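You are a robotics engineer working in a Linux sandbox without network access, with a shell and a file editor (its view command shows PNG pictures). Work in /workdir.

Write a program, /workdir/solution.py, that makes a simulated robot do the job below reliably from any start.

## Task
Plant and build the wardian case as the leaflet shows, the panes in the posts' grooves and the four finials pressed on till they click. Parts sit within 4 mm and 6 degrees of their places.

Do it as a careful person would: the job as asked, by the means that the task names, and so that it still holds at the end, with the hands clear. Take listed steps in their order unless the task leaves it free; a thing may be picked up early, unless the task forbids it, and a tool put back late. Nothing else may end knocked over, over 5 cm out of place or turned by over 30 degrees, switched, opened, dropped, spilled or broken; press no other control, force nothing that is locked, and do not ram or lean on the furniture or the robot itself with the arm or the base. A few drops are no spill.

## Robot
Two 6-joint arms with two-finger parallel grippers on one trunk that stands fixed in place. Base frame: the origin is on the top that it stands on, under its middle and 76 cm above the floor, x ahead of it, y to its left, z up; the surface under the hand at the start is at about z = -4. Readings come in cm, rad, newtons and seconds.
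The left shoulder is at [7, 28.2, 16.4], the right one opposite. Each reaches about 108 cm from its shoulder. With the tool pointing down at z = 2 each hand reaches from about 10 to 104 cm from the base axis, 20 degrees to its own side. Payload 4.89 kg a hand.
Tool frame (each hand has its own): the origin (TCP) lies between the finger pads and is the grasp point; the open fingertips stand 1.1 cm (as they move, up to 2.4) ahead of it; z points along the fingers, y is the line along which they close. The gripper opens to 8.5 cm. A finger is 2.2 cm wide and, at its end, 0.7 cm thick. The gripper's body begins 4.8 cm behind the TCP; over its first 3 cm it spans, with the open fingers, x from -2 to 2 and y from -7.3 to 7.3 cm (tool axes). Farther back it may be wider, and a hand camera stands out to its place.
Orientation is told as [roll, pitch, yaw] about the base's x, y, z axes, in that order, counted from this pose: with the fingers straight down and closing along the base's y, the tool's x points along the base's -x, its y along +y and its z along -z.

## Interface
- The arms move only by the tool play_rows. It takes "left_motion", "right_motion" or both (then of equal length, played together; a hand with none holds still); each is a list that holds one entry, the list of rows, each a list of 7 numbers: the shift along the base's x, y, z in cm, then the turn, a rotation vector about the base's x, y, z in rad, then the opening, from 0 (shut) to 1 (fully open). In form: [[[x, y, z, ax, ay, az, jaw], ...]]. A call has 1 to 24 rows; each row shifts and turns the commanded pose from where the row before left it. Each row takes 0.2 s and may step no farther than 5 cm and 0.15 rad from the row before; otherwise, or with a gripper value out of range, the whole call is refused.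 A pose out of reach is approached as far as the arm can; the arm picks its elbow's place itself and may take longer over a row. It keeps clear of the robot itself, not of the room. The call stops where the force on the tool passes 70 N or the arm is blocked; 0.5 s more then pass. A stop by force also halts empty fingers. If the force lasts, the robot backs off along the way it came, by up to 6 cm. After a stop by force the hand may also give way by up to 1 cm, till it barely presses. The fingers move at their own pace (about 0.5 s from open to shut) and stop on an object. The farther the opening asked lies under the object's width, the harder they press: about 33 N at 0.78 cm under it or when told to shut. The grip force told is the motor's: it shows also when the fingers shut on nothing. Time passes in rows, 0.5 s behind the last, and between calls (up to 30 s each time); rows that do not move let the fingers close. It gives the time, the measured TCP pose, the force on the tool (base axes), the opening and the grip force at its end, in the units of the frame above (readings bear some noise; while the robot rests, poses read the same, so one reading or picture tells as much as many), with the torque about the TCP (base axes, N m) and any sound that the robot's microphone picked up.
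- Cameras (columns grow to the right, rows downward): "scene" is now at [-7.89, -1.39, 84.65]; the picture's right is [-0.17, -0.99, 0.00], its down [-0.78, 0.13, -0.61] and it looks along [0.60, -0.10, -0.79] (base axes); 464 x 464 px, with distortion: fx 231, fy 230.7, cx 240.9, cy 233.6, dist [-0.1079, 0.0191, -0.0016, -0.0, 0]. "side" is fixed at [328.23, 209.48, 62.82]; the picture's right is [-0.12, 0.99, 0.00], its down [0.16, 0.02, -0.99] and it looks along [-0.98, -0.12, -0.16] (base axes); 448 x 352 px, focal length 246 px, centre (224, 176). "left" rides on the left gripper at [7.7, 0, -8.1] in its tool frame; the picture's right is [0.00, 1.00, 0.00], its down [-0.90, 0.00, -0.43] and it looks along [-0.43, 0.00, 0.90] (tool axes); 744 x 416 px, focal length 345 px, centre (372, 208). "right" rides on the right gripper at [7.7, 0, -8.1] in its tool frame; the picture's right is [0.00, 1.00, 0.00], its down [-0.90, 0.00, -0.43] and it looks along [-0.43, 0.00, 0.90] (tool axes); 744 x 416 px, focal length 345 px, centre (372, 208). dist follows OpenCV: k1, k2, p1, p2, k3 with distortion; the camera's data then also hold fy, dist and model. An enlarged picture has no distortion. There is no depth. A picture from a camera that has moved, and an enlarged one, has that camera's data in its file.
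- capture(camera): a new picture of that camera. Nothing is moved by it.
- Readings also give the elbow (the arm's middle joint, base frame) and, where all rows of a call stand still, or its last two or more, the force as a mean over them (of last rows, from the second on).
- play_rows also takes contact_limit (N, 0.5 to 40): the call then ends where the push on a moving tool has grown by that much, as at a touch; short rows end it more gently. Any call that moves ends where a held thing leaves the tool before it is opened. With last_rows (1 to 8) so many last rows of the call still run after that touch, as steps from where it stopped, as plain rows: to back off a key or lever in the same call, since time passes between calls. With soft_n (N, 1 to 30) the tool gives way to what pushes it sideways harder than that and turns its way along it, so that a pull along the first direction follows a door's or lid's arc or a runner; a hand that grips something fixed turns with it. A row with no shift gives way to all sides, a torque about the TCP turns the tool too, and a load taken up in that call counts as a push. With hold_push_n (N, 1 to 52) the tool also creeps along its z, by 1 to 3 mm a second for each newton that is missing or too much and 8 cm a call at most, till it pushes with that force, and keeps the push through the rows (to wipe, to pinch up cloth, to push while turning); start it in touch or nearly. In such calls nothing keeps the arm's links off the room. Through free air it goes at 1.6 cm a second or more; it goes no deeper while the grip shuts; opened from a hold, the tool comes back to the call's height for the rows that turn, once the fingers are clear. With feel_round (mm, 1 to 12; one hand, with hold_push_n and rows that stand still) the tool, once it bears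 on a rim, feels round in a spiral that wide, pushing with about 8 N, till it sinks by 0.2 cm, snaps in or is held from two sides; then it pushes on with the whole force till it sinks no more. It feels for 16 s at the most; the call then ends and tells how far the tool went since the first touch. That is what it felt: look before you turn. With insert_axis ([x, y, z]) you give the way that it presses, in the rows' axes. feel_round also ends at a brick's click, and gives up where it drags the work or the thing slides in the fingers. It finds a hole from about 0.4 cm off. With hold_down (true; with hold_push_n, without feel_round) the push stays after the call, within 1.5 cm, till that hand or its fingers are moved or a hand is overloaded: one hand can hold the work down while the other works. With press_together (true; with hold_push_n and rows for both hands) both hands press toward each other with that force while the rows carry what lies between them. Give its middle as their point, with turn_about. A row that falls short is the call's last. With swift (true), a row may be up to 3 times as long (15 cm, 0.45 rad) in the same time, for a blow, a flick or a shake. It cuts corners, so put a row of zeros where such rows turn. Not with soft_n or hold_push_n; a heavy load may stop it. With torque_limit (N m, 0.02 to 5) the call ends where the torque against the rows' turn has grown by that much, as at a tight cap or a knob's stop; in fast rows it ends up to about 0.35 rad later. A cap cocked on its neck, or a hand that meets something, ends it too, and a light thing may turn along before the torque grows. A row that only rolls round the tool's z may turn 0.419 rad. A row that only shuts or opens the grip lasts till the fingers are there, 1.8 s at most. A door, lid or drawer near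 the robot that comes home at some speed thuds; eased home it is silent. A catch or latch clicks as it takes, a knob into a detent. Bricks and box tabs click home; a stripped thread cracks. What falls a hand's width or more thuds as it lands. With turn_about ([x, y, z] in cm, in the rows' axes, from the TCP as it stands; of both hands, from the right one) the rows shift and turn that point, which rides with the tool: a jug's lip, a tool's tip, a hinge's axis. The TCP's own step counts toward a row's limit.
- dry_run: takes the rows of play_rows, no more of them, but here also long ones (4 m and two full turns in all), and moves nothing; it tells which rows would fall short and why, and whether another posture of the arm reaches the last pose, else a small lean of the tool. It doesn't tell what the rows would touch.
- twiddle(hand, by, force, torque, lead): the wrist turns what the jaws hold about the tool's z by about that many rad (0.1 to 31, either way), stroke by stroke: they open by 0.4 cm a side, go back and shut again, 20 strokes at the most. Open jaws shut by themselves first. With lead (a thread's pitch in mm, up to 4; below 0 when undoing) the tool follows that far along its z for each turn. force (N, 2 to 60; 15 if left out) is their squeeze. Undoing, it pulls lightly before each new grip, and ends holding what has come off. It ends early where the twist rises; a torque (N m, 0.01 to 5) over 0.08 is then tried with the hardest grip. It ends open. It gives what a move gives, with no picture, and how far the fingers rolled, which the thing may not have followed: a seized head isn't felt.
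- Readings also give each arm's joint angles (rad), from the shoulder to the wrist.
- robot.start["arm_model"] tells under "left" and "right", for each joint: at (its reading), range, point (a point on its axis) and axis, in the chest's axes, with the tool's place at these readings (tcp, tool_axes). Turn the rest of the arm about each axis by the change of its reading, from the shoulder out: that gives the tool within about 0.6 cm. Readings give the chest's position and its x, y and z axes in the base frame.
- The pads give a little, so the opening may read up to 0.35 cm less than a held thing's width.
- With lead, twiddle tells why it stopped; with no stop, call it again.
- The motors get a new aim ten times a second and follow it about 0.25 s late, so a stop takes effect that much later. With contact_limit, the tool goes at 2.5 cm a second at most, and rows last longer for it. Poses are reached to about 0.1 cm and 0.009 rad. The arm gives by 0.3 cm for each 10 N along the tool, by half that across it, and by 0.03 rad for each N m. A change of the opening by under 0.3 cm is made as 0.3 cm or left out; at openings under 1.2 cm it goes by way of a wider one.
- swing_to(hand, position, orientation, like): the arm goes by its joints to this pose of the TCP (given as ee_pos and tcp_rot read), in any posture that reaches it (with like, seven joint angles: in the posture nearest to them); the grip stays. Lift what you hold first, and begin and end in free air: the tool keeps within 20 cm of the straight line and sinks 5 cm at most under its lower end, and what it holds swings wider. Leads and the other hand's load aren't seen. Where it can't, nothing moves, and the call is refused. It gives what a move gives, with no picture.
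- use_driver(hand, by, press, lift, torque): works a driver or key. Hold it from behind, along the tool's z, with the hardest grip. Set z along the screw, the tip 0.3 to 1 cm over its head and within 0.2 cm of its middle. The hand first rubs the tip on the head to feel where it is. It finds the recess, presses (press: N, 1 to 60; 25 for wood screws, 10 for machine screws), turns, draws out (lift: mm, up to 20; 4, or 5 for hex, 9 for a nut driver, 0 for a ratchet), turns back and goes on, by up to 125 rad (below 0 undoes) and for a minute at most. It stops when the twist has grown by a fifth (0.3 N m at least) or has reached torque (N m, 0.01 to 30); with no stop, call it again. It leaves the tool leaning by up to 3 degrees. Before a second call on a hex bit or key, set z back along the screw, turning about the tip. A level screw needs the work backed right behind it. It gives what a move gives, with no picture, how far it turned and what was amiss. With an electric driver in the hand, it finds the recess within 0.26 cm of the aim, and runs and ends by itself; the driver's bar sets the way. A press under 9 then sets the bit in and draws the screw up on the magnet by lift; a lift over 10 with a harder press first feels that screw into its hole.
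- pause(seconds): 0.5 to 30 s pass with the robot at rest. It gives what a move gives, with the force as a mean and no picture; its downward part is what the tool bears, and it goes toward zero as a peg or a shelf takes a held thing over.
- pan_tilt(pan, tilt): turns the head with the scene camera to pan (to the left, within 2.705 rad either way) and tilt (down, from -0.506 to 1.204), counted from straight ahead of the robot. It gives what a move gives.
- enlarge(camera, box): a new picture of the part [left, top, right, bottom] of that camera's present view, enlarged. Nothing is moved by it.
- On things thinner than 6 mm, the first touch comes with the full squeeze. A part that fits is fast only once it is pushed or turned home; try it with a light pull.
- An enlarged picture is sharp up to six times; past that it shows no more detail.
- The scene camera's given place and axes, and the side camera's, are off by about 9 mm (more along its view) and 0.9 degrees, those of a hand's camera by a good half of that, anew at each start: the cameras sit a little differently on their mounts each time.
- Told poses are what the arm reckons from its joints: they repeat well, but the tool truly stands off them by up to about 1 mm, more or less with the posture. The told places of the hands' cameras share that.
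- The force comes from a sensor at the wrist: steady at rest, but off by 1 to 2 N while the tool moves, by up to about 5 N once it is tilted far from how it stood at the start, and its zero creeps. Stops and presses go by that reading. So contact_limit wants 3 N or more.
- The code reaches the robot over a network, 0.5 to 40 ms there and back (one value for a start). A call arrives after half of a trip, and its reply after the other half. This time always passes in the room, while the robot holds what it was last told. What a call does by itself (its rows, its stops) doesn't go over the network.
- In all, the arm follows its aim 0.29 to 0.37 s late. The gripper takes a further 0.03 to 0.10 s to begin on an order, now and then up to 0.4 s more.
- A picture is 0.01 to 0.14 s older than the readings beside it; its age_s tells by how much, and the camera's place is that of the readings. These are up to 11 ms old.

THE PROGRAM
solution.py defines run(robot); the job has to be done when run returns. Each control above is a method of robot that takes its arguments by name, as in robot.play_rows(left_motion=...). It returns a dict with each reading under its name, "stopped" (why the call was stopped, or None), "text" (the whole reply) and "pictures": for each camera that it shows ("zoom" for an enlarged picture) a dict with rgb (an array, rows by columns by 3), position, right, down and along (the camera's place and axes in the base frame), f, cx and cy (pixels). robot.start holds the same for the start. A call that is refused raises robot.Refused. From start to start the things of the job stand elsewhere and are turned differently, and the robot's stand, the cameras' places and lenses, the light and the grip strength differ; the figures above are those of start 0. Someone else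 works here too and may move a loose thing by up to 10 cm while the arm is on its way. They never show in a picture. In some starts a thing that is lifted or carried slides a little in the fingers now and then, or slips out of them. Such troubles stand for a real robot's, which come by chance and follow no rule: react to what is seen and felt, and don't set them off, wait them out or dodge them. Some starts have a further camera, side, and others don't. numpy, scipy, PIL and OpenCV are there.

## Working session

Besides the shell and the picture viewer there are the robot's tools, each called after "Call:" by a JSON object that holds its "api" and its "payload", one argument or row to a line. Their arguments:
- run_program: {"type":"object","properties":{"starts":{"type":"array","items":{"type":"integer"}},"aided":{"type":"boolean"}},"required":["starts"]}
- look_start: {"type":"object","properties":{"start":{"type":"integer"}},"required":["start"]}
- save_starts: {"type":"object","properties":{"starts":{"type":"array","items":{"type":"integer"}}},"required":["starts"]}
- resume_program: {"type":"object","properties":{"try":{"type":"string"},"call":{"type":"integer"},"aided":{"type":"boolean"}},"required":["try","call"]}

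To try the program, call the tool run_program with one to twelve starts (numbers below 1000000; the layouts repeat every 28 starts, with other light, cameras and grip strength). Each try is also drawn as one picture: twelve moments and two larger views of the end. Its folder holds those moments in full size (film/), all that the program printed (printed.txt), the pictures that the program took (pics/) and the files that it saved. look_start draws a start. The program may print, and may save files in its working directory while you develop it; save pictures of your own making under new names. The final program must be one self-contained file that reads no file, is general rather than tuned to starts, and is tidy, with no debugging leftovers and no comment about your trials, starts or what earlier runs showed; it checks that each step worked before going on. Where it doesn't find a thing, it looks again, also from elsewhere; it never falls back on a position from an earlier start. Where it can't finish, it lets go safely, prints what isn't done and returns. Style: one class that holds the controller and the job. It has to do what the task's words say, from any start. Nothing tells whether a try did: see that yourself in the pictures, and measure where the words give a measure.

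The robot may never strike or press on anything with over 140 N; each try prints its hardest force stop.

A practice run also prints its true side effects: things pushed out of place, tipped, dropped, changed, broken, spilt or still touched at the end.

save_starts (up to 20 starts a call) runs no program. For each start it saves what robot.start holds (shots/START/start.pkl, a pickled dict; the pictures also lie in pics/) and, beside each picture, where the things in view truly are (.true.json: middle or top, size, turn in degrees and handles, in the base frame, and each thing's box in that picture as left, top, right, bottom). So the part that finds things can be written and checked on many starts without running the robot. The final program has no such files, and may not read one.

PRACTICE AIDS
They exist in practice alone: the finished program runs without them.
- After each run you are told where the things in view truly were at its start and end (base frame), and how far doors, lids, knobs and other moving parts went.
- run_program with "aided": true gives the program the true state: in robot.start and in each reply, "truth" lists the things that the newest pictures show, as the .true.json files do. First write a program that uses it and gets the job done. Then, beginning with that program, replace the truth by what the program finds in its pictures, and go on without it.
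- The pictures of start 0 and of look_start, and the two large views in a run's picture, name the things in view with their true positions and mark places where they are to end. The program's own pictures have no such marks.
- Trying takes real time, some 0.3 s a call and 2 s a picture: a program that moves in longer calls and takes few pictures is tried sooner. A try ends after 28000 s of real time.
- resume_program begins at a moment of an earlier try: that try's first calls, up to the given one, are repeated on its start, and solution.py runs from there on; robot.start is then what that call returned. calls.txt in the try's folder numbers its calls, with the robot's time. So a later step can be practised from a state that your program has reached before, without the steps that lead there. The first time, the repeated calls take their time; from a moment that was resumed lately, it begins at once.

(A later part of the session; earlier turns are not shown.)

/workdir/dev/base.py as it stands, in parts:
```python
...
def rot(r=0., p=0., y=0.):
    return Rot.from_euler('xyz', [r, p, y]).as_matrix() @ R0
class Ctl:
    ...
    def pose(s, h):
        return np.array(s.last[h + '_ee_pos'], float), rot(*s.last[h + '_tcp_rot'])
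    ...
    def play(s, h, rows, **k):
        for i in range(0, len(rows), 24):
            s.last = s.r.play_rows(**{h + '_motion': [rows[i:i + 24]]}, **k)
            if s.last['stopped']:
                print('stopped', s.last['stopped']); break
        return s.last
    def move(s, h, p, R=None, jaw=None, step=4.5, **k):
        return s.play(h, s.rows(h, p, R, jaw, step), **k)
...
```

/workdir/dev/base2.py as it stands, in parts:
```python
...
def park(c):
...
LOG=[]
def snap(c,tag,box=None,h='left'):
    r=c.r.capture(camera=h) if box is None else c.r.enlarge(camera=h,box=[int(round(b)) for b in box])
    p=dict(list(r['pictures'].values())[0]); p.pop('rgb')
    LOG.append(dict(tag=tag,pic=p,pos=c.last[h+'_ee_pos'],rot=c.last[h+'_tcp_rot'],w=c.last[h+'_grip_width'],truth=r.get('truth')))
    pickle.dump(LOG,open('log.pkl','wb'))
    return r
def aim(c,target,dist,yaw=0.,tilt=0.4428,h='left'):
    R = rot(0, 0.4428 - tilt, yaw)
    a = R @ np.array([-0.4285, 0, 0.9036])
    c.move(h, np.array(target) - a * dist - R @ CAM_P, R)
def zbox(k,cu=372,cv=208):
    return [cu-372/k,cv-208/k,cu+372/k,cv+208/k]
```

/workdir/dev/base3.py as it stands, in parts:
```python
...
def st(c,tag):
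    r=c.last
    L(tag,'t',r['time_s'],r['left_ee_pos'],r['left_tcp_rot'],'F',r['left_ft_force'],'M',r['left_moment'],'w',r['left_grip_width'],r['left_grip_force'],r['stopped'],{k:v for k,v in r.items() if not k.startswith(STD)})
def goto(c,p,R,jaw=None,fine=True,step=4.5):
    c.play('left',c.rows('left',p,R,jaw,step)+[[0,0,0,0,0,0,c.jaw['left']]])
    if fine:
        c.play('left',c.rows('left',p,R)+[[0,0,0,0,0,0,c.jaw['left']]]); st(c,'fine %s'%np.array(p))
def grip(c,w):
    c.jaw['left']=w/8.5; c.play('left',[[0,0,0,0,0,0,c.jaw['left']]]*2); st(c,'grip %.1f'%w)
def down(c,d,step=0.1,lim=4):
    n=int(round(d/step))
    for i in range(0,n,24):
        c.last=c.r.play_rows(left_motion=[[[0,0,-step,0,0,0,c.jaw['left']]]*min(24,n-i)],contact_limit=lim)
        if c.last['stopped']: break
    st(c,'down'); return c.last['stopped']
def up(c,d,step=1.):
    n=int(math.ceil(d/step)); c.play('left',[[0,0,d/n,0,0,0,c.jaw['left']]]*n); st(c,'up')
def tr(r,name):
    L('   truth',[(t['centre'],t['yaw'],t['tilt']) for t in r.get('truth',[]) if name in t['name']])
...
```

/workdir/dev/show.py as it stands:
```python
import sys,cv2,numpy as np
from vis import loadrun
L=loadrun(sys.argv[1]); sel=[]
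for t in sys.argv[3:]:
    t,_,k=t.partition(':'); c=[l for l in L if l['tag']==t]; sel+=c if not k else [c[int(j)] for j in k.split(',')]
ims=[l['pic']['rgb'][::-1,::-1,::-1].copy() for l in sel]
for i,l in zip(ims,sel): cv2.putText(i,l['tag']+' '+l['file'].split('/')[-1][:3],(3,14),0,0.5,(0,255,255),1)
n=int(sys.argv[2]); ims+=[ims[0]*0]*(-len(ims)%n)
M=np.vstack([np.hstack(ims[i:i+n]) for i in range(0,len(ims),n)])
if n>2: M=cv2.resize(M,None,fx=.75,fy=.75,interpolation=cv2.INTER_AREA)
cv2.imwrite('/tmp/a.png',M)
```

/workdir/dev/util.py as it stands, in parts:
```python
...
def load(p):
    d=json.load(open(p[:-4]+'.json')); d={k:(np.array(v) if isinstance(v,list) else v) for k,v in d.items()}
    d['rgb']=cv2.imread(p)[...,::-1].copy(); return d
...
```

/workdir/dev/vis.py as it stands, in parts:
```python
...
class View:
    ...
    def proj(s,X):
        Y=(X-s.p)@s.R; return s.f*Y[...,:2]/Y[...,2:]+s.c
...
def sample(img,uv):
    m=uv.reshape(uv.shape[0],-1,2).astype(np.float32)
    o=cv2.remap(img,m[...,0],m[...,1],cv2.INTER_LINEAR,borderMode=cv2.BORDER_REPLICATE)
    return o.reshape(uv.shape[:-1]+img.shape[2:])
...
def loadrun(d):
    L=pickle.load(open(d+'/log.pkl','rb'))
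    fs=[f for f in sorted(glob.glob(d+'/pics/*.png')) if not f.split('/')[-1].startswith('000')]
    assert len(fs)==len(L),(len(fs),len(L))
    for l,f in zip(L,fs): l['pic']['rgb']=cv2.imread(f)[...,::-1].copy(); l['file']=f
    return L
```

```bash
cd /workdir/dev; ls ../runs/009_start0/pics | grep png | tr '\n' ' '; python3 - <<'E'
import pickle
L=pickle.load(open('../runs/009_start0/log.pkl','rb')); print([l['tag'] for l in L],len(L))
d=pickle.load(open('../shots/0/start.pkl','rb')); print(d['arm_model']['left']); print([k for k in d])
E
python3 show.py ../runs/009_start0 3 f_pre f_hand0:1 f_laid:3 f_hand1:1 f_over:2,3 f_on:1 f_top:0 f_pressed roof:0,1 ; cat ../runs/009_start0/log.txt | sed -n 100,120p
```

```text
252_zoom.png 259_zoom.png 262_zoom.png 270_zoom.png 272_zoom.png 277_zoom.png 281_zoom.png 284_zoom.png 286_zoom.png 288_zoom.png 291_zoom.png 304_zoom.png 307_zoom.png 312_zoom.png 315_zoom.png 323_zoom.png 325_zoom.png 330_zoom.png 334_zoom.png 337_zoom.png 339_zoom.png 341_zoom.png 344_zoom.png 364_zoom.png 366_zoom.png 367_zoom.png 373_left.png 378_left.png 382_left.png ['f_pre', 'f_hand0', 'f_laid', 'f_laid', 'f_hand1', 'f_over', 'f_over', 'f_on', 'f_free', 'f_top', 'f_pressed', 'f_top', 'f_pre', 'f_hand0', 'f_laid', 'f_laid', 'f_hand1', 'f_over', 'f_over', 'f_on', 'f_free', 'f_top', 'f_top', 'roof', 'roof', 'roof_hand', 'roof_over', 'roof_done'] 28
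{'at': [-0.07016, -0.12479, 0.0, 1.74655, 1.62019, 1.57132, -0.06981], 'range': [[-2.96706, 2.96706], [-1.65806, 1.95477], [0.0, 0.0], [0.03491, 2.86234], [-1.15192, 4.76475], [-2.96706, 2.96706], [-3.05433, 3.05433]], 'point': [[6.0, 42.0, 0.0], [6.97, 28.23, 0.0], [6.97, 28.23, 0.0], [0.77, 40.93, 42.17], [39.83, 43.68, 40.18], [40.72, 31.01, 40.18], [50.68, 31.71, 30.16]], 'axis': [[0.0, 0.0, -1.0], [-0.0702, 0.9975, 0.0], [0.0, 0.0, 0.0], [-0.0702, 0.9975, 0.0], [0.0702, -0.9975, 0.0], [0.9975, 0.0702, -0.0015], [0.0015, -0.0004, 1.0]], 'slides': [False, False, False, False, False, False, False], 'tcp': [50.66, 31.72, 15.96], 'tool_axes': [[-1.0, -0.0004, 0.0015], [-0.0004, 1.0, 0.0004], [-0.0015, 0.0004, -1.0]]}
['stopped', 'text', 'time_s', 'left_ee_pos', 'left_tcp_rot', 'left_ft_force', 'left_moment', 'left_grip_width', 'left_grip_force', 'left_joint angles', 'left_elbow', 'right_ee_pos', 'right_tcp_rot', 'right_ft_force', 'right_moment', 'right_grip_width', 'right_grip_force', 'right_joint angles', 'right_elbow', 'chest position', 'chest axes', 'head pan, tilt', 'pictures', 'arm_model']Traceback (most recent call last):
  File "/workdir/dev/show.py", line 3, in <module>
    L=loadrun(sys.argv[1]); sel=[]
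  File "/workdir/dev/vis.py", line 63, in loadrun
    assert len(fs)==len(L),(len(fs),len(L))
           ^^^^^^^^^^^^^^^
AssertionError: (29, 28)
```

View /tmp/a.png

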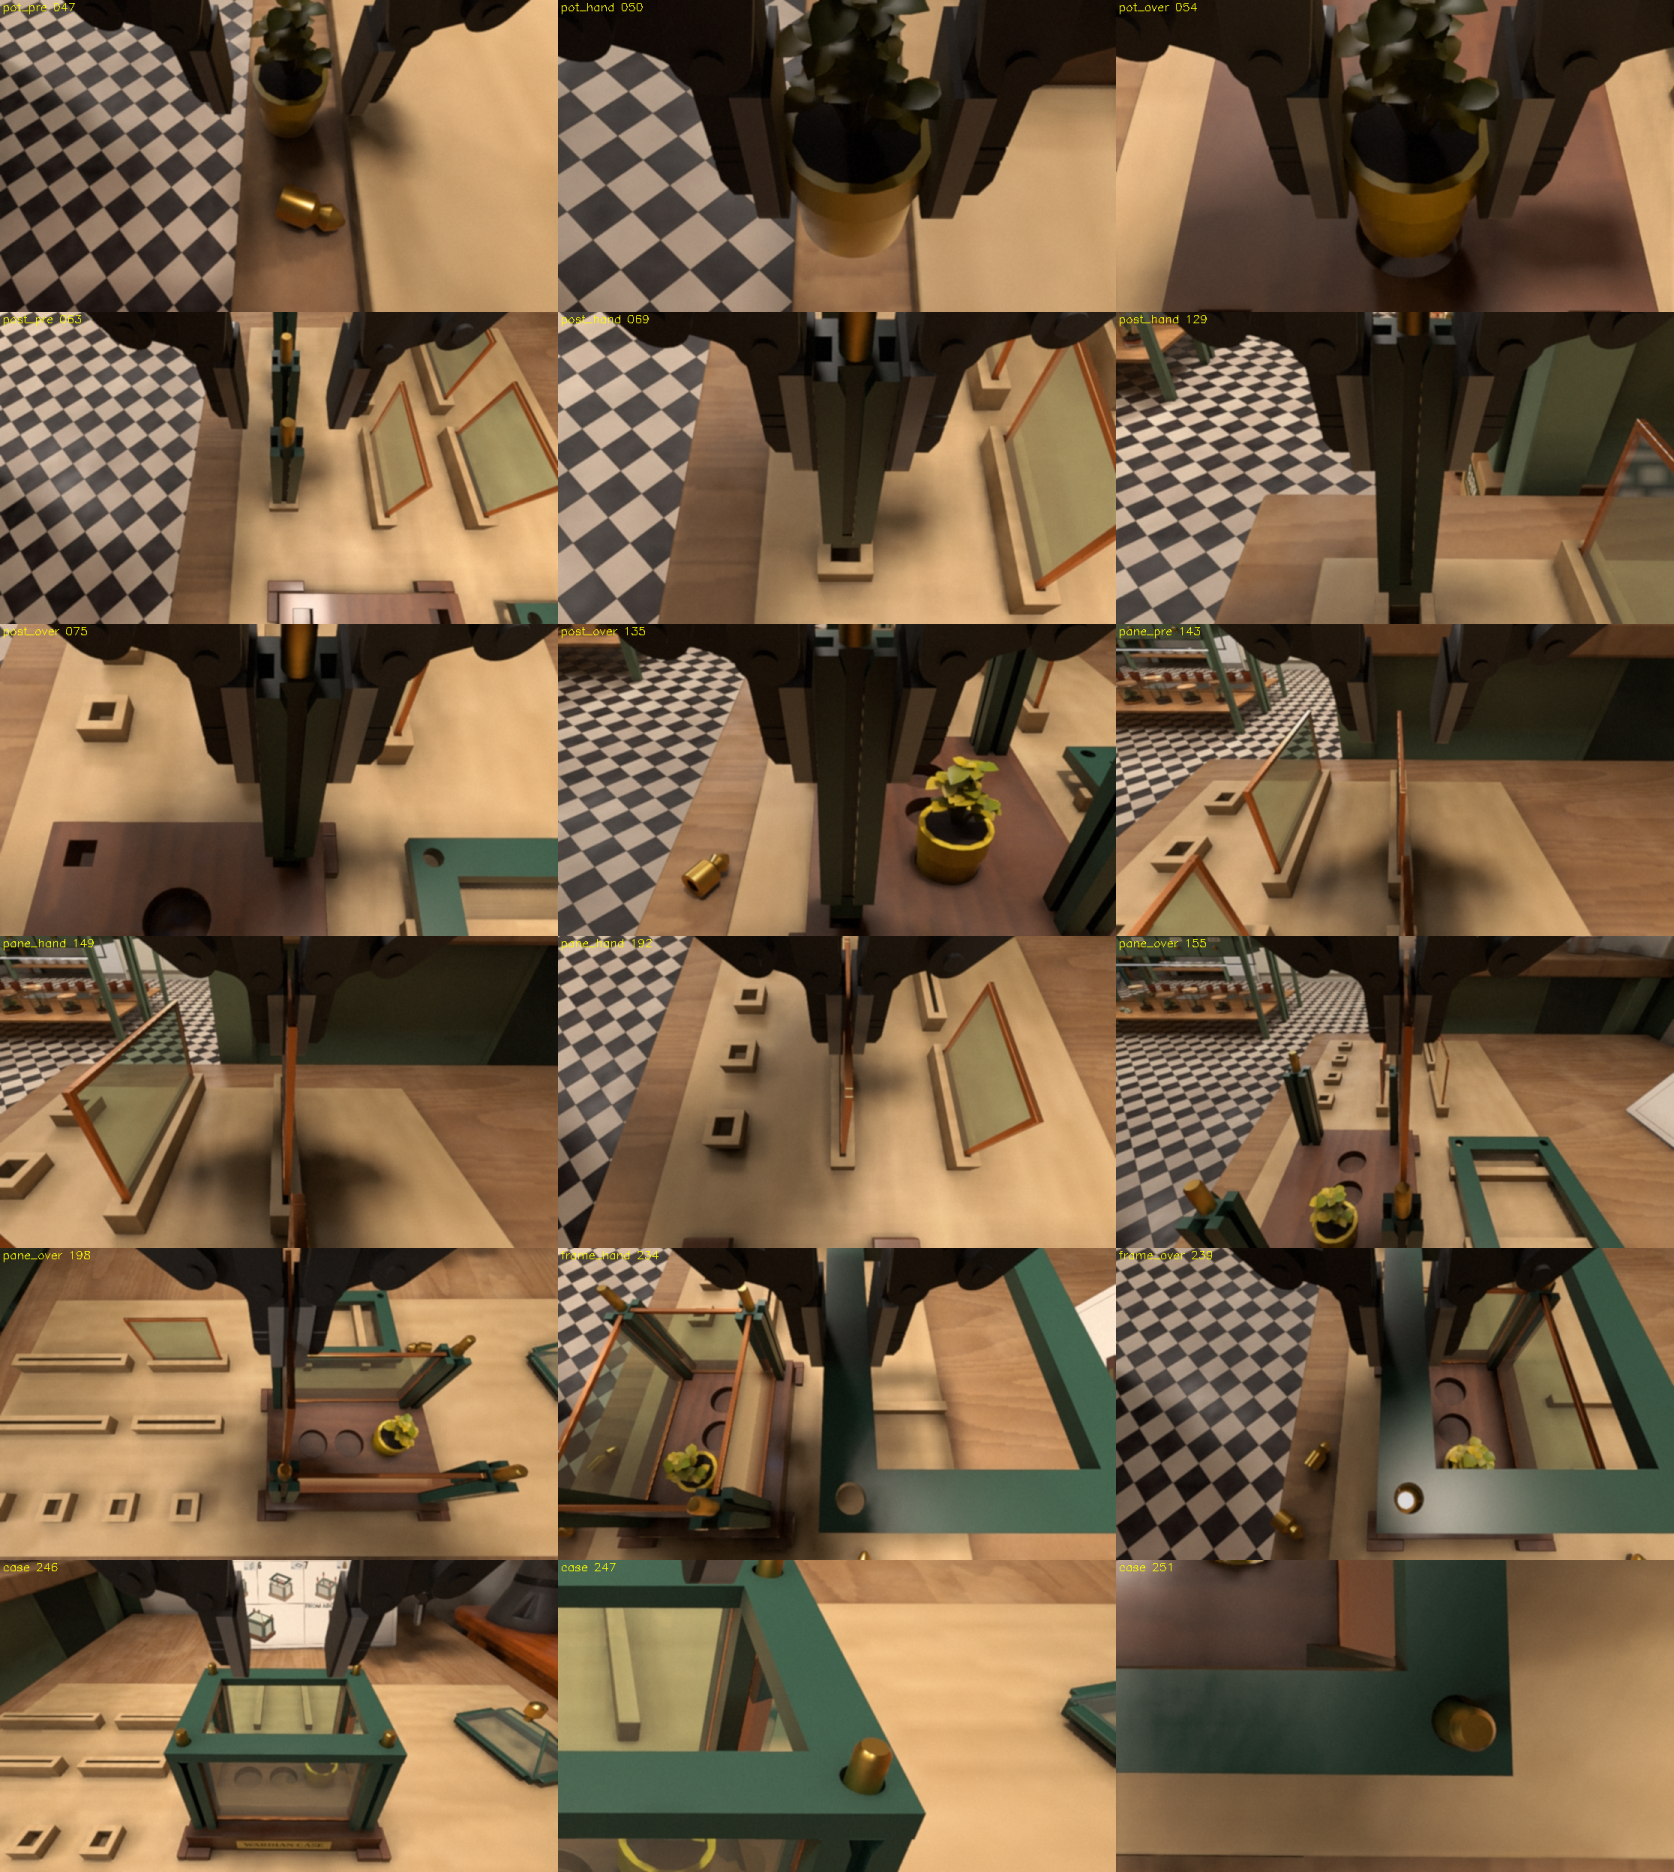

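```bash
cd /workdir/dev; sed -i "s/    assert len(fs)==len(L),(len(fs),len(L))/    fs=fs[-len(L):]/" vis.py; python3 show.py ../runs/009_start0 3 f_pre f_hand0:1 f_laid:3 f_hand1:1 f_over:2,3 f_on:1 f_top:0 f_pressed roof:0,1
```

```text
(no output)
```

View /tmp/a.png

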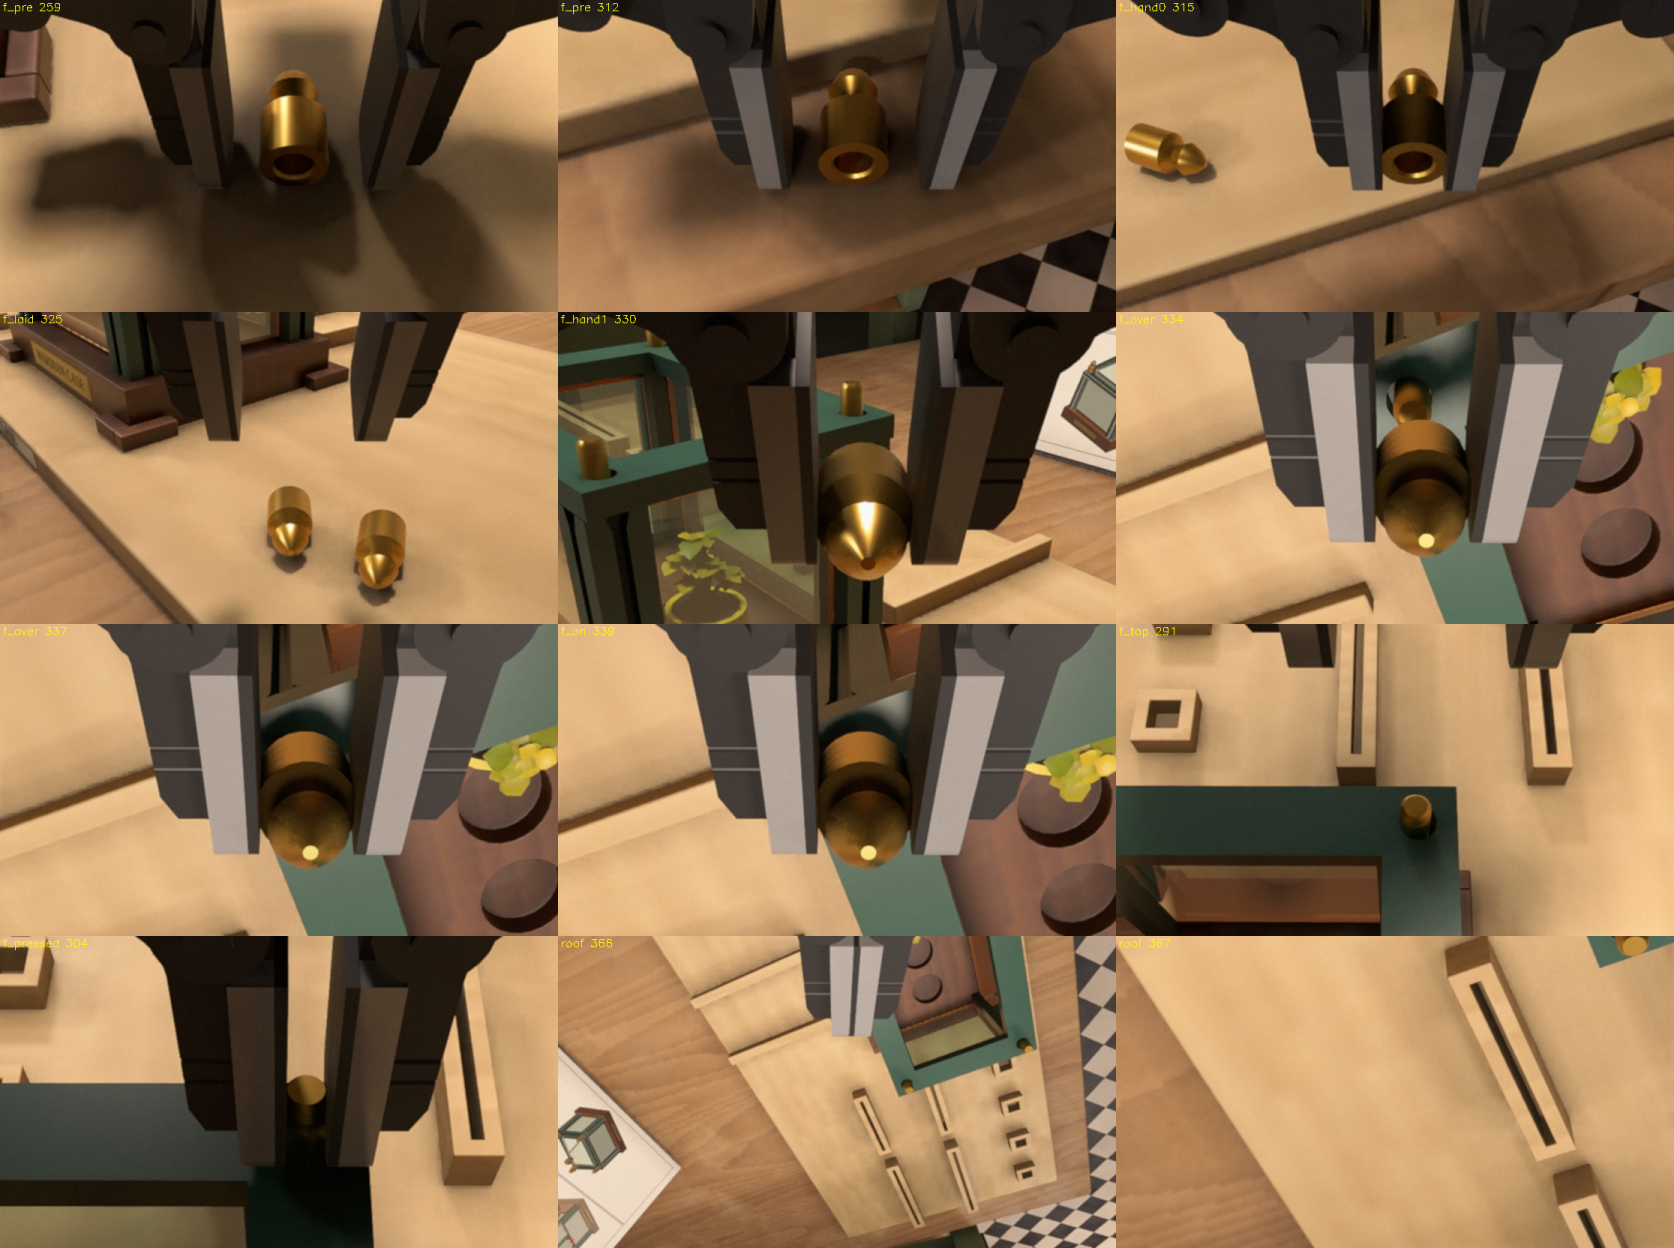

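```bash
cd /workdir; ls runs/009_start0 runs/008_start0; sed -n '1,3p' runs/009_start0/calls.txt | cut -c1-200; grep -nE '^\s*(32[4-9]|33[0-9]|34[01])\b' runs/009_start0/calls.txt | cut -c1-220
```

```text
runs/008_start0:
calls.txt
film
film.png
log.pkl
log.txt
pics
printed.txt
solution.py

runs/009_start0:
calls.txt
film
film.png
log.pkl
log.txt
pics
printed.txt
solution.py
1 5.5 s play_rows
2 7.0 s play_rows
3 9.7 s play_rows
324:324 461.8 s enlarge
325:325 466.1 s play_rows
326:326 467.4 s play_rows
327:327 468.5 s play_rows
328:328 469.8 s play_rows
329:329 472.1 s play_rows
330:330 472.1 s capture
331:331 475.0 s play_rows
332:332 476.1 s play_rows
333:333 477.1 s play_rows
334:334 477.2 s capture
335:335 481.0 s play_rows
336:336 482.3 s play_rows
337:337 484.0 s play_rows
338:338 484.0 s capture
```

```bash
cd /workdir; awk '$2>413 && $2<437' runs/009_start0/calls.txt | tr '\n' ';'; echo; sed -n '/^def run/,$p' runs/008_start0/solution.py
```

```text
283 417.2 s play_rows;284 417.2 s enlarge;285 418.5 s play_rows;286 419.6 s play_rows;287 420.9 s play_rows;288 423.0 s play_rows;289 423.0 s enlarge;290 428.1 s play_rows;291 429.6 s play_rows;292 429.6 s enlarge;293 430.7 s play_rows;294 431.8 s play_rows;295 431.8 s enlarge;296 434.5 s play_rows;297 434.5 s enlarge;298 435.8 s play_rows;299 435.8 s enlarge;
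def run(robot):
    c = Ctl(robot); park(c); D=np.array([-0.08,0.1,-0.08]); P=np.array([62.5,3.2,-0.4])+D
    goto(c,[46,3,10],rot(),fine=False)
    for w in (0,1.5,3,5,7,8.5):
        grip(c,w); goto(c,[46,3,-2.8+tip(w)+0.5],rot(),fine=w==0); down(c,1.2,0.05,3); c.last=robot.pause(seconds=0.5); st(c,'rest'); up(c,2)
    # pot
    goto(c,[42.2,15.9,12],rot(),5/8.5,False); goto(c,np.array([42.2,15.9,-4+1.6+2.3])+D,rot()); snap(c,'pot_pre'); grip(c,0); up(c,8,2); tr(snap(c,'pot_hand',zbox(2,372,300)),'pep')
    goto(c,P+[-3.6,0,1.6+2.3+0.5],rot()); snap(c,'pot_over',zbox(2,372,300)); down(c,3); grip(c,4.5); up(c,12,3); tr(snap(c,'pot_done'),'pep')
    # posts
    for x,th,(a,b) in ((78.4,0,(1,-1)),(84.6,0,(1,1)),(90.8,10,(-1,-1)),(97,22,(-1,1))):
        R=rot(0,-math.radians(th),0); G=np.array([x,9,4.6])+D-R[:,2]*1.6
        goto(c,[G[0]-6,9,18],R,3.6/8.5,False); goto(c,G-R[:,2]*6,R,fine=False); snap(c,'post_pre'); goto(c,G,R); grip(c,0); up(c,2.5,0.5); tr(snap(c,'post_hand',zbox(1.6,372,260)),'post')
        goto(c,[G[0]-8,9,22],R,fine=False)
        T=G-D-[x,9,-2.8]+P+[a*6.6,b*4.6,0.5]
        goto(c,[T[0],T[1],22],R,fine=False); goto(c,T,R); snap(c,'post_over',zbox(1.6,372,260)); down(c,2.5); grip(c,3.6); up(c,9,2); tr(snap(c,'post_done'),'post')
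    for x,y,th,off,T,yaw in ((94.3,-7.3,30,-2.5,[0,-4.6],0),(94.3,0.7,20,-2.5,[0,4.6],0),(80.3,0.7,0,0,[6.6,0],-math.pi/2),(80.3,-7.3,8,0,[-6.6,0],-math.pi/2)):
        R=rot(0,-math.radians(th),0); G=np.array([x+off,y,4.3])+D-R[:,2]*1.6
        goto(c,[G[0]-12,y,22],R,2.5/8.5,False); goto(c,G-R[:,2]*6,R,fine=False); snap(c,'pane_pre'); goto(c,G,R); grip(c,0); up(c,2.5,0.5); tr(snap(c,'pane_hand'),'pane')
        Z=Rot.from_rotvec([0,0,yaw]).as_matrix()
        goto(c,[G[0]-7,y,G[2]+14],R,fine=False,step=2); R=Z@R
        T=Z@(G-D-[x,y,-2.8])+P+[*T,11.2]
        goto(c,T+[0,0,1],R,fine=False,step=2); goto(c,T-[0,0,2.3],R); snap(c,'pane_over'); 
        if not down(c,1.5): 
            if not down(c,6.6,0.3): down(c,1.6)
        grip(c,2); up(c,9,2); tr(snap(c,'pane_done'),'pane')
    G=np.array([62.5,-12.6+4.6,-1.6-0.25+2.37])+D; R=rot()
    goto(c,[62.5,-8,20],R,4/8.5,False); goto(c,G+[0,0,5],R,fine=False); snap(c,'frame_pre'); goto(c,G,R); grip(c,0); up(c,14,1.5); tr(snap(c,'frame_hand'),'frame')
    T=P+[0,4.6,10.5+0.4+2.12]; goto(c,T+[0,0,1.5],R,fine=False,step=2); goto(c,T,R); snap(c,'frame_over'); down(c,3.5); grip(c,3.5); up(c,9,2); tr(snap(c,'frame_done'),'frame')
    aim(c,P+[0,0,8],22,-1.57,0.9); tr(snap(c,'case'),''); snap(c,'case',zbox(3,240,200))
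    aim(c,P+[0,0,8],22,-1.57,0.1); snap(c,'case'); snap(c,'case',zbox(4,270,130))
```

```bash
cd /workdir; cat dev/base.py dev/base2.py dev/base3.py > solution.py; cat >> solution.py <<'E'
def run(robot):
    c = Ctl(robot); c.jaw['left']=0; c.last=robot.pause(seconds=0.5); p,R=c.pose('left')
    T=np.array([54.07,-0.73,12.05])
    for dx,dy in ((0,0),(0.08,0),(-0.08,0),(0,0.08),(0,-0.08),(0.16,0),(0,-0.16)):
        goto(c,T+[dx,dy,0],R); down(c,1.2,0.05,3); tr(snap(c,'f_on',zbox(3,372,290)),'finial'); p,_=c.pose('left'); up(c,T[2]-p[2],0.3)
    goto(c,T+[-0.15,0.15,0],R); down(c,1.2,0.05,3)
    c.last=robot.play_rows(left_motion=[[[0]*7]*3],hold_push_n=20,feel_round=4,insert_axis=[0,0,-1]); st(c,'feel'); L(c.last['text'][-700:]); tr(snap(c,'f_on',zbox(3,372,290)),'finial')
    c.last=robot.pause(seconds=0.5); st(c,'rest')
    for k in range(8):
        c.play('left',[[0,0,-0.1,0,0,0,0]]); st(c,'press')
    tr(snap(c,'f_on',zbox(3,372,290)),'finial')
    up(c,0.5); grip(c,2.6); up(c,6,2); tr(snap(c,'f_on',zbox(2,372,290)),'finial')
E
```

```text
(no output)
```

Call:
{"api": "resume_program", "payload": {
  "try": "runs/009_start0",
  "call": 292,
  "aided": true
}}

```text
start 0: the program ran to its end; ended at 521 s after 55 calls; force stops 0; side effects: none; picture: runs/010_start0/film.png
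truly, at the start (base frame, cm): potted nerve plant middle [20.4, 3.9, -1.0], turned 92.0 degrees; potted fern middle [19.2, 11.3, -2.5], turned 94.0 degrees; potted peperomia middle [42.2, 15.9, -0.9], turned 42.0 degrees; corner post middle [97.0, 9.0, 3.1], turned 180.0 degrees; corner post middle [90.8, 9.0, 3.1], turned 180.0 degrees; corner post middle [84.6, 9.0, 3.1], turned 180.0 degrees; corner post middle [78.4, 9.0, 3.1], turned 180.0 degrees; short glass pane middle [80.3, -7.3, 1.4], turned 180.0 degrees; short glass pane middle [80.3, 0.7, 1.4], turned 180.0 degrees; top frame middle [62.5, -12.6, -1.2], turned 180.0 degrees; glazed roof middle [33.5, -4.1, 0.4], turned -76.0 degrees; brass finial middle [52.0, -9.7, -2.1], turned 81.0 degrees; brass finial middle [61.1, 15.0, -3.2], turned -31.0 degrees; brass finial middle [55.1, 16.6, -3.2], turned -123.0 degrees; wardian case leaflet middle [58.1, -45.3, 9.3], turned -176.0 degrees; wardian case board middle [62.5, -2.8, -2.5], turned 180.0 degrees
truly, at the end (base frame, cm): potted nerve plant middle [20.4, 3.9, -1.0], turned 92.0 degrees; potted fern middle [19.2, 11.3, -2.5], turned 94.0 degrees; potted peperomia middle [58.9, 3.2, 1.7], turned 42.0 degrees; corner post middle [55.9, 7.8, 4.1], turned 180.0 degrees; corner post middle [55.8, -1.4, 4.1], turned -178.0 degrees; corner post middle [69.1, 7.8, 4.1], turned 180.0 degrees; corner post middle [69.1, -1.5, 4.1], turned 180.0 degrees; long glass pane middle [62.5, -1.5, 3.8], turned 179.0 degrees; long glass pane middle [62.4, 7.8, 3.8], turned 180.0 degrees; short glass pane middle [55.9, 3.3, 3.8], turned 90.0 degrees; short glass pane middle [69.1, 3.2, 3.8], turned 90.0 degrees; top frame middle [62.4, 3.1, 8.5], turned 180.0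 degrees; glazed roof middle [33.5, -4.1, 0.4], turned -76.0 degrees; brass finial middle [55.8, -1.4, 10.3], turned 150.0 degrees; brass finial middle [61.1, 15.0, -3.2], turned -31.0 degrees; brass finial middle [41.0, 7.7, -2.1], turned -137.0 degrees
```

```bash
cd /workdir; cut -c1-260 runs/010_start0/log.txt | sed 's/, (\[61.1.*//; s/stopped in row.*got/STOP/; s/stopped in row.*/STOP/' | grep -v '^up\|^fine'; cd dev; python3 show.py ../runs/010_start0 3 f_on:0,7,9
```

```text
down t 437.0 [54.11, -0.77, 11.34] [-0.004, 1.047, 2.784] F [0.0, -0.2, 2.4] M [0.1, 0.04, 0.0] w 1.48 32.9 STOP
   truth [([55.9, -1.5, 10.4], 151.0, 4)
down t 445.0 [54.11, -0.66, 11.33] [-0.003, 1.047, 2.784] F [0.1, -0.6, 2.4] M [0.09, 0.06, 0.0] w 1.48 32.9 STOP
   truth [([55.9, -1.4, 10.4], 151.0, 4)
down t 452.9 [53.97, -0.72, 11.36] [-0.004, 1.047, 2.784] F [0.1, -0.4, 2.3] M [0.1, 0.07, 0.0] w 1.48 32.3 STOP
   truth [([55.7, -1.4, 10.4], 151.0, 4)
down t 460.6 [54.08, -0.67, 11.34] [-0.002, 1.049, 2.786] F [0.1, -0.8, 1.9] M [0.12, 0.06, 0.01] w 1.48 32.7 STOP
   truth [([55.9, -1.4, 10.4], 151.0, 4)
down t 468.1 [54.05, -0.85, 11.37] [-0.015, 1.04, 2.772] F [0.2, -0.3, 2.3] M [0.1, 0.04, -0.01] w 1.48 32.9 STOP
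   truth [([55.8, -1.6, 10.4], 151.0, 4)
down t 476.1 [54.22, -0.74, 11.34] [-0.002, 1.051, 2.784] F [-0.1, -0.6, 1.7] M [0.11, 0.06, 0.03] w 1.48 32.2 STOP
   truth [([56.0, -1.5, 10.4], 151.0, 3)
down t 483.8 [54.01, -0.88, 11.35] [-0.014, 1.051, 2.779] F [0.3, -0.6, 2.5] M [0.15, 0.07, 0.04] w 1.48 32.3 STOP
   truth [([55.8, -1.6, 10.4], 152.0, 3)
down t 491.2 [53.93, -0.57, 11.37] [-0.011, 1.042, 2.782] F [-0.1, -0.7, 2.4] M [0.11, 0.07, 0.01] w 1.48 33.5 STOP
feel t 508.5 [53.94, -0.57, 11.24] [-0.009, 1.058, 2.777] F [-0.1, -1.5, 9.0] M [0.07, -0.13, 0.07] w 1.48 33.2 None {'the left tool went since the first touch': [-0.01, 0.02, -0.07]}
rip_force: 33.2
left_joint angles: [0.595, 0.611, 0.0, 2.175, 3.829, 1.78, -3.026]
left_elbow: [25.8, 27.81, 51.21]
right_ee_pos: [42.25, -29.64, 4.42]
right_tcp_rot: [0.187, 0.032, 1.374]
right_ft_force: [0.1, 0.1, 0.6]
right_mean force: [0.05, 0.11, 0.51]
right_moment: [-0.03, 0.0, 0.05]
right_grip_width: 8.53
right_grip_force: 0.0
right_joint angles: [-0.03, 0.091, 0.0, 2.3, 2.201, 1.571, -1.401]
right_elbow: [9.89, -41.38, 58.7]
left joints allow a turn about the tool's z of: [0.0, -5.934]
the left tool went since the first touch: [-0.01, 0.02, -0.07]
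chest position: [-0.0, -0.01, 16.4]
chest axes: [[1.0, 0.0, 0.0002], [0.0, 1.0, 0.0], [-0.0002, 0.0, 1.0]]
head pan, tilt: [-0.169, 0.918]
   truth [([55.7, -1.3, 10.4], 151.0, 3)
rest t 509.6 [53.93, -0.57, 11.24] [-0.011, 1.058, 2.777] F [0.1, -1.3, 9.3] M [0.09, -0.08, 0.06] w 1.48 33.4 None {}
press t 510.5 [53.93, -0.57, 11.24] [-0.011, 1.058, 2.777] F [0.2, -1.1, 9.1] M [0.07, -0.1, 0.03] w 1.48 32.6 None {}
press t 511.4 [53.87, -0.56, 11.25] [-0.009, 1.059, 2.777] F [0.2, -1.2, 11.1] M [0.07, -0.17, 0.07] w 1.48 33.1 None {}
press t 512.2 [53.9, -0.58, 11.24] [-0.009, 1.063, 2.779] F [0.0, -1.1, 13.0] M [0.03, -0.2, 0.05] w 1.48 32.6 None {}
press t 513.1 [53.94, -0.56, 11.14] [-0.009, 1.063, 2.777] F [0.0, -1.3, 14.3] M [0.07, -0.23, 0.06] w 1.48 33.2 None {'heard': 'snap'}
press t 514.0 [53.89, -0.57, 11.14] [-0.011, 1.066, 2.777] F [0.8, -1.4, 15.3] M [0.07, -0.22, 0.07] w 1.48 33.6 None {}
press t 514.9 [53.92, -0.6, 11.12] [-0.007, 1.068, 2.779] F [0.1, -1.5, 17.3] M [0.04, -0.25, 0.07] w 1.48 32.8 None {}
press t 515.8 [53.86, -0.58, 11.05] [-0.009, 1.07, 2.779] F [0.9, -1.1, 18.6] M [0.03, -0.29, 0.06] w 1.48 32.9 None {}
press t 516.7 [53.93, -0.54, 10.97] [-0.007, 1.07, 2.779] F [0.5, -1.8, 19.7] M [0.04, -0.29, 0.04] w 1.48 32.8 None {}
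   truth [([55.8, -1.3, 10.3], 151.0, 1)
grip 2.6 t 519.3 [53.89, -0.57, 11.01] [-0.01, 1.061, 2.775] F [-0.3, -0.9, 0.7] M [0.14, 0.06, 0.06] w 2.6 0.0 None {}
   truth [([55.8, -1.4, 10.3], 150.0, 0)
```

View /tmp/a.png

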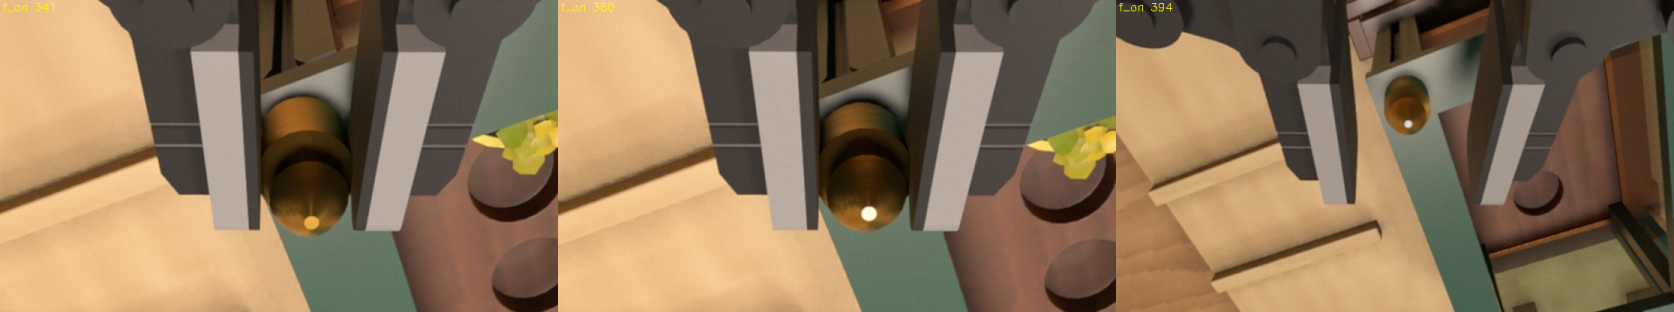

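```bash
cd /workdir
ls runs/010_start0/film; python3 -c "
import cv2
for f in ['runs/010_start0/film/'+x for x in sorted(__import__('os').listdir('runs/010_start0/film'))]: print(f,cv2.imread(f).shape)"
```

```text
00_326s.png
01_344s.png
02_363s.png
03_363s.png
04_382s.png
05_405s.png
06_428s.png
07_453s.png
08_477s.png
09_477s.png
10_509s.png
11_521s.png
runs/010_start0/film/00_326s.png (400, 640, 3)
runs/010_start0/film/01_344s.png (400, 640, 3)
runs/010_start0/film/02_363s.png (400, 640, 3)
runs/010_start0/film/03_363s.png (400, 640, 3)
runs/010_start0/film/04_382s.png (400, 640, 3)
runs/010_start0/film/05_405s.png (400, 640, 3)
runs/010_start0/film/06_428s.png (400, 640, 3)
runs/010_start0/film/07_453s.png (400, 640, 3)
runs/010_start0/film/08_477s.png (400, 640, 3)
runs/010_start0/film/09_477s.png (400, 640, 3)
runs/010_start0/film/10_509s.png (400, 640, 3)
runs/010_start0/film/11_521s.png (400, 640, 3)
```

View /workdir/runs/010_start0/film.png

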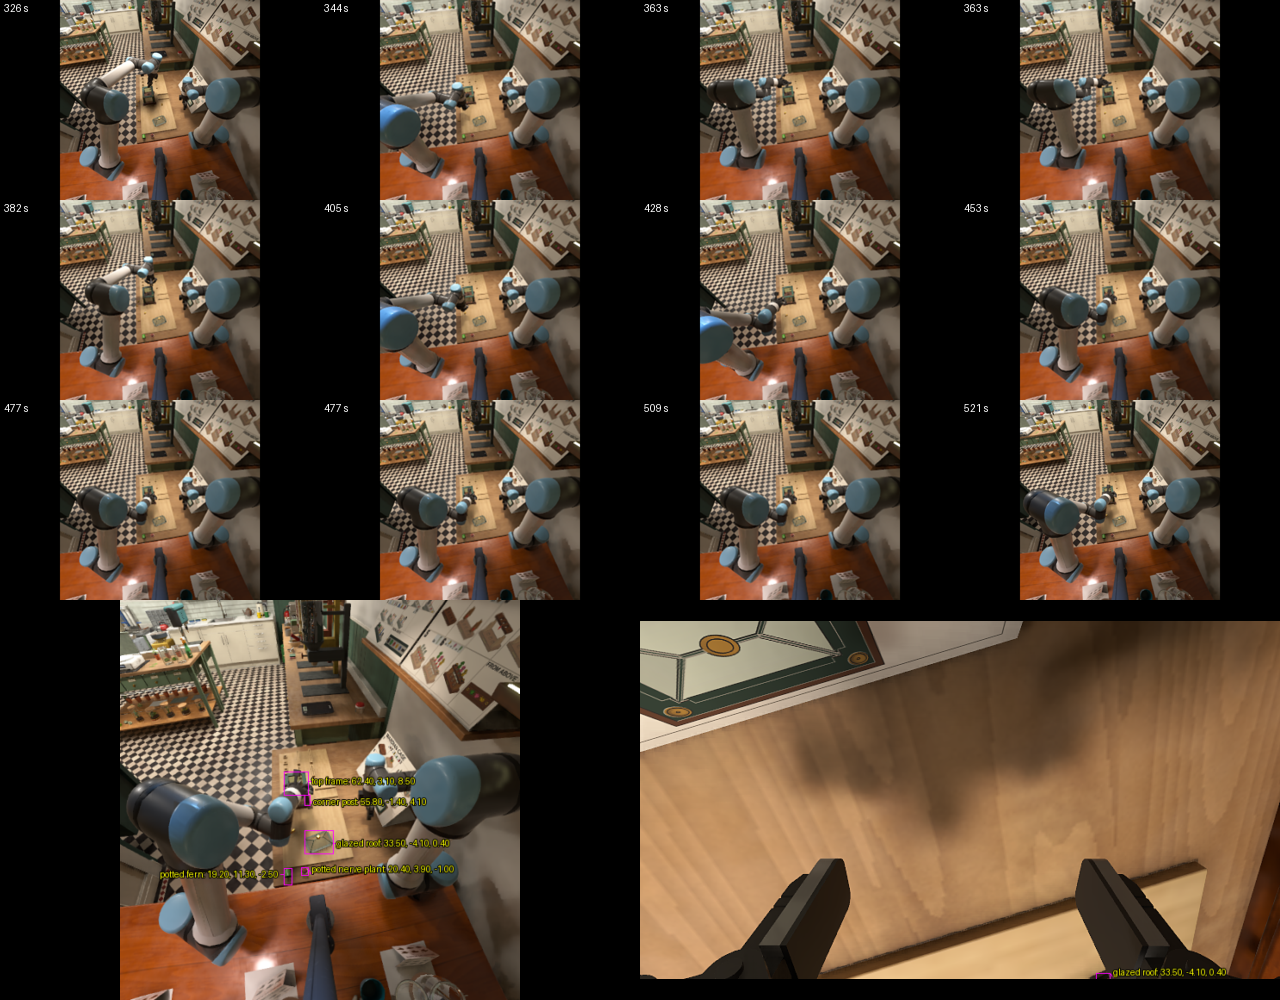

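```bash
cd /workdir; cat dev/base.py dev/base2.py dev/base3.py > solution.py; cat >> solution.py <<'E'
def run(robot):
    c = Ctl(robot); park(c)
    c.move('right',[42,-22,8],rot(0,0,0.0),jaw=1.)
    for jaw,yaw in ((1.,0.),(0.35,0.),(0.35,1.5708),(1.,1.5708),(0.,1.5708)):
        c.move('right',[42,-22,8],rot(0,0,yaw),jaw=jaw); c.move('right',[42,-22,8],rot(0,0,yaw),jaw=jaw)
        aim(c,[42,-22,18],45,-1.5708,1.45); snap(c,'hand',zbox(1.3)); LOG[-1]['right']=(c.last['right_ee_pos'],c.last['right_tcp_rot'],c.last['right_grip_width']); pickle.dump(LOG,open('log.pkl','wb'))
E
```

```text
(no output)
```

Call:
{"api": "run_program", "payload": {
  "starts": [0]
}}

```text
start 0: the program ran to its end; ended at 29 s after 23 calls; force stops 0; side effects: none; picture: runs/011_start0/film.png
truly, at the start (base frame, cm): potted nerve plant middle [20.4, 3.9, -1.0], turned 92.0 degrees; potted fern middle [19.2, 11.3, -2.5], turned 94.0 degrees; potted peperomia middle [42.2, 15.9, -0.9], turned 42.0 degrees; corner post middle [97.0, 9.0, 3.1], turned 180.0 degrees; corner post middle [90.8, 9.0, 3.1], turned 180.0 degrees; corner post middle [84.6, 9.0, 3.1], turned 180.0 degrees; corner post middle [78.4, 9.0, 3.1], turned 180.0 degrees; short glass pane middle [80.3, -7.3, 1.4], turned 180.0 degrees; short glass pane middle [80.3, 0.7, 1.4], turned 180.0 degrees; top frame middle [62.5, -12.6, -1.2], turned 180.0 degrees; glazed roof middle [33.5, -4.1, 0.4], turned -76.0 degrees; brass finial middle [52.0, -9.7, -2.1], turned 81.0 degrees; brass finial middle [61.1, 15.0, -3.2], turned -31.0 degrees; brass finial middle [55.1, 16.6, -3.2], turned -123.0 degrees; wardian case leaflet middle [58.1, -45.3, 9.3], turned -176.0 degrees; wardian case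 board middle [62.5, -2.8, -2.5], turned 180.0 degrees
truly, at the end (base frame, cm): potted nerve plant middle [20.4, 3.9, -1.0], turned 92.0 degrees; potted fern middle [19.2, 11.3, -2.5], turned 94.0 degrees; potted peperomia middle [42.2, 15.9, -0.9], turned 42.0 degrees; corner post middle [97.0, 9.0, 3.1], turned 180.0 degrees; corner post middle [90.8, 9.0, 3.1], turned 180.0 degrees; corner post middle [84.6, 9.0, 3.1], turned 180.0 degrees; corner post middle [78.4, 9.0, 3.1], turned 180.0 degrees; short glass pane middle [80.3, -7.3, 1.4], turned 180.0 degrees; short glass pane middle [80.3, 0.7, 1.4], turned 180.0 degrees; top frame middle [62.5, -12.6, -1.2], turned 180.0 degrees; glazed roof middle [33.5, -4.1, 0.4], turned -76.0 degrees; brass finial middle [52.0, -9.7, -2.1], turned 81.0 degrees; brass finial middle [61.1, 15.0, -3.2], turned -31.0 degrees; brass finial middle [55.1, 16.6, -3.2], turned -123.0 degrees; wardian case leaflet middle [58.1, -45.3, 9.3], turned -176.0 degrees; wardian case board middle [62.5, -2.8, -2.5], turned 180.0 degrees
parked [42.27, -29.69, 4.45] [9.79, -41.4, 58.7] [-0.03, 0.089, 0.0, 2.302, 2.204, 1.573, -1.4] None
```

```bash
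cd /workdir/dev; cat > /tmp/t.py <<'E'
import sys; sys.path.insert(0,'/workdir/dev')
from vis import *
from base import rot
L=loadrun('/workdir/runs/011_start0'); out=[]
for l in L[1:]:
    v=View(l['pic']); p,r,w=l['right']; R=rot(*r); p=np.array(p)
    a=R[:,0] if abs(r[2])<0.5 else R[:,1]
    U,Z=np.meshgrid(np.arange(-13,13,0.0625),np.arange(-29,4,0.0625))
    uv=v.proj(p+U[...,None]*a+Z[...,None]*R[:,2]); im=(255*(sample(v.rgb,uv)/255.)**0.6).astype(np.uint8)[...,::-1].copy()
    for k in range(-12,13,2): cv2.line(im,((k+13)*16,0),((k+13)*16,6),(0,0,255)); cv2.putText(im,str(k),((k+13)*16-8,18),0,0.35,(0,0,255))
    for k in range(-28,4,2): cv2.putText(im,str(k),(0,(k+29)*16+4),0,0.35,(0,0,255))
    for k in range(-12,13,2):
        for j in range(-28,4,2): cv2.circle(im,((k+13)*16,(j+29)*16),1,(0,255,0),-1)
    out.append(im)
cv2.imwrite('/tmp/a.png',np.hstack(out))
E
python3 /tmp/t.py
```

```text
(no output)
```

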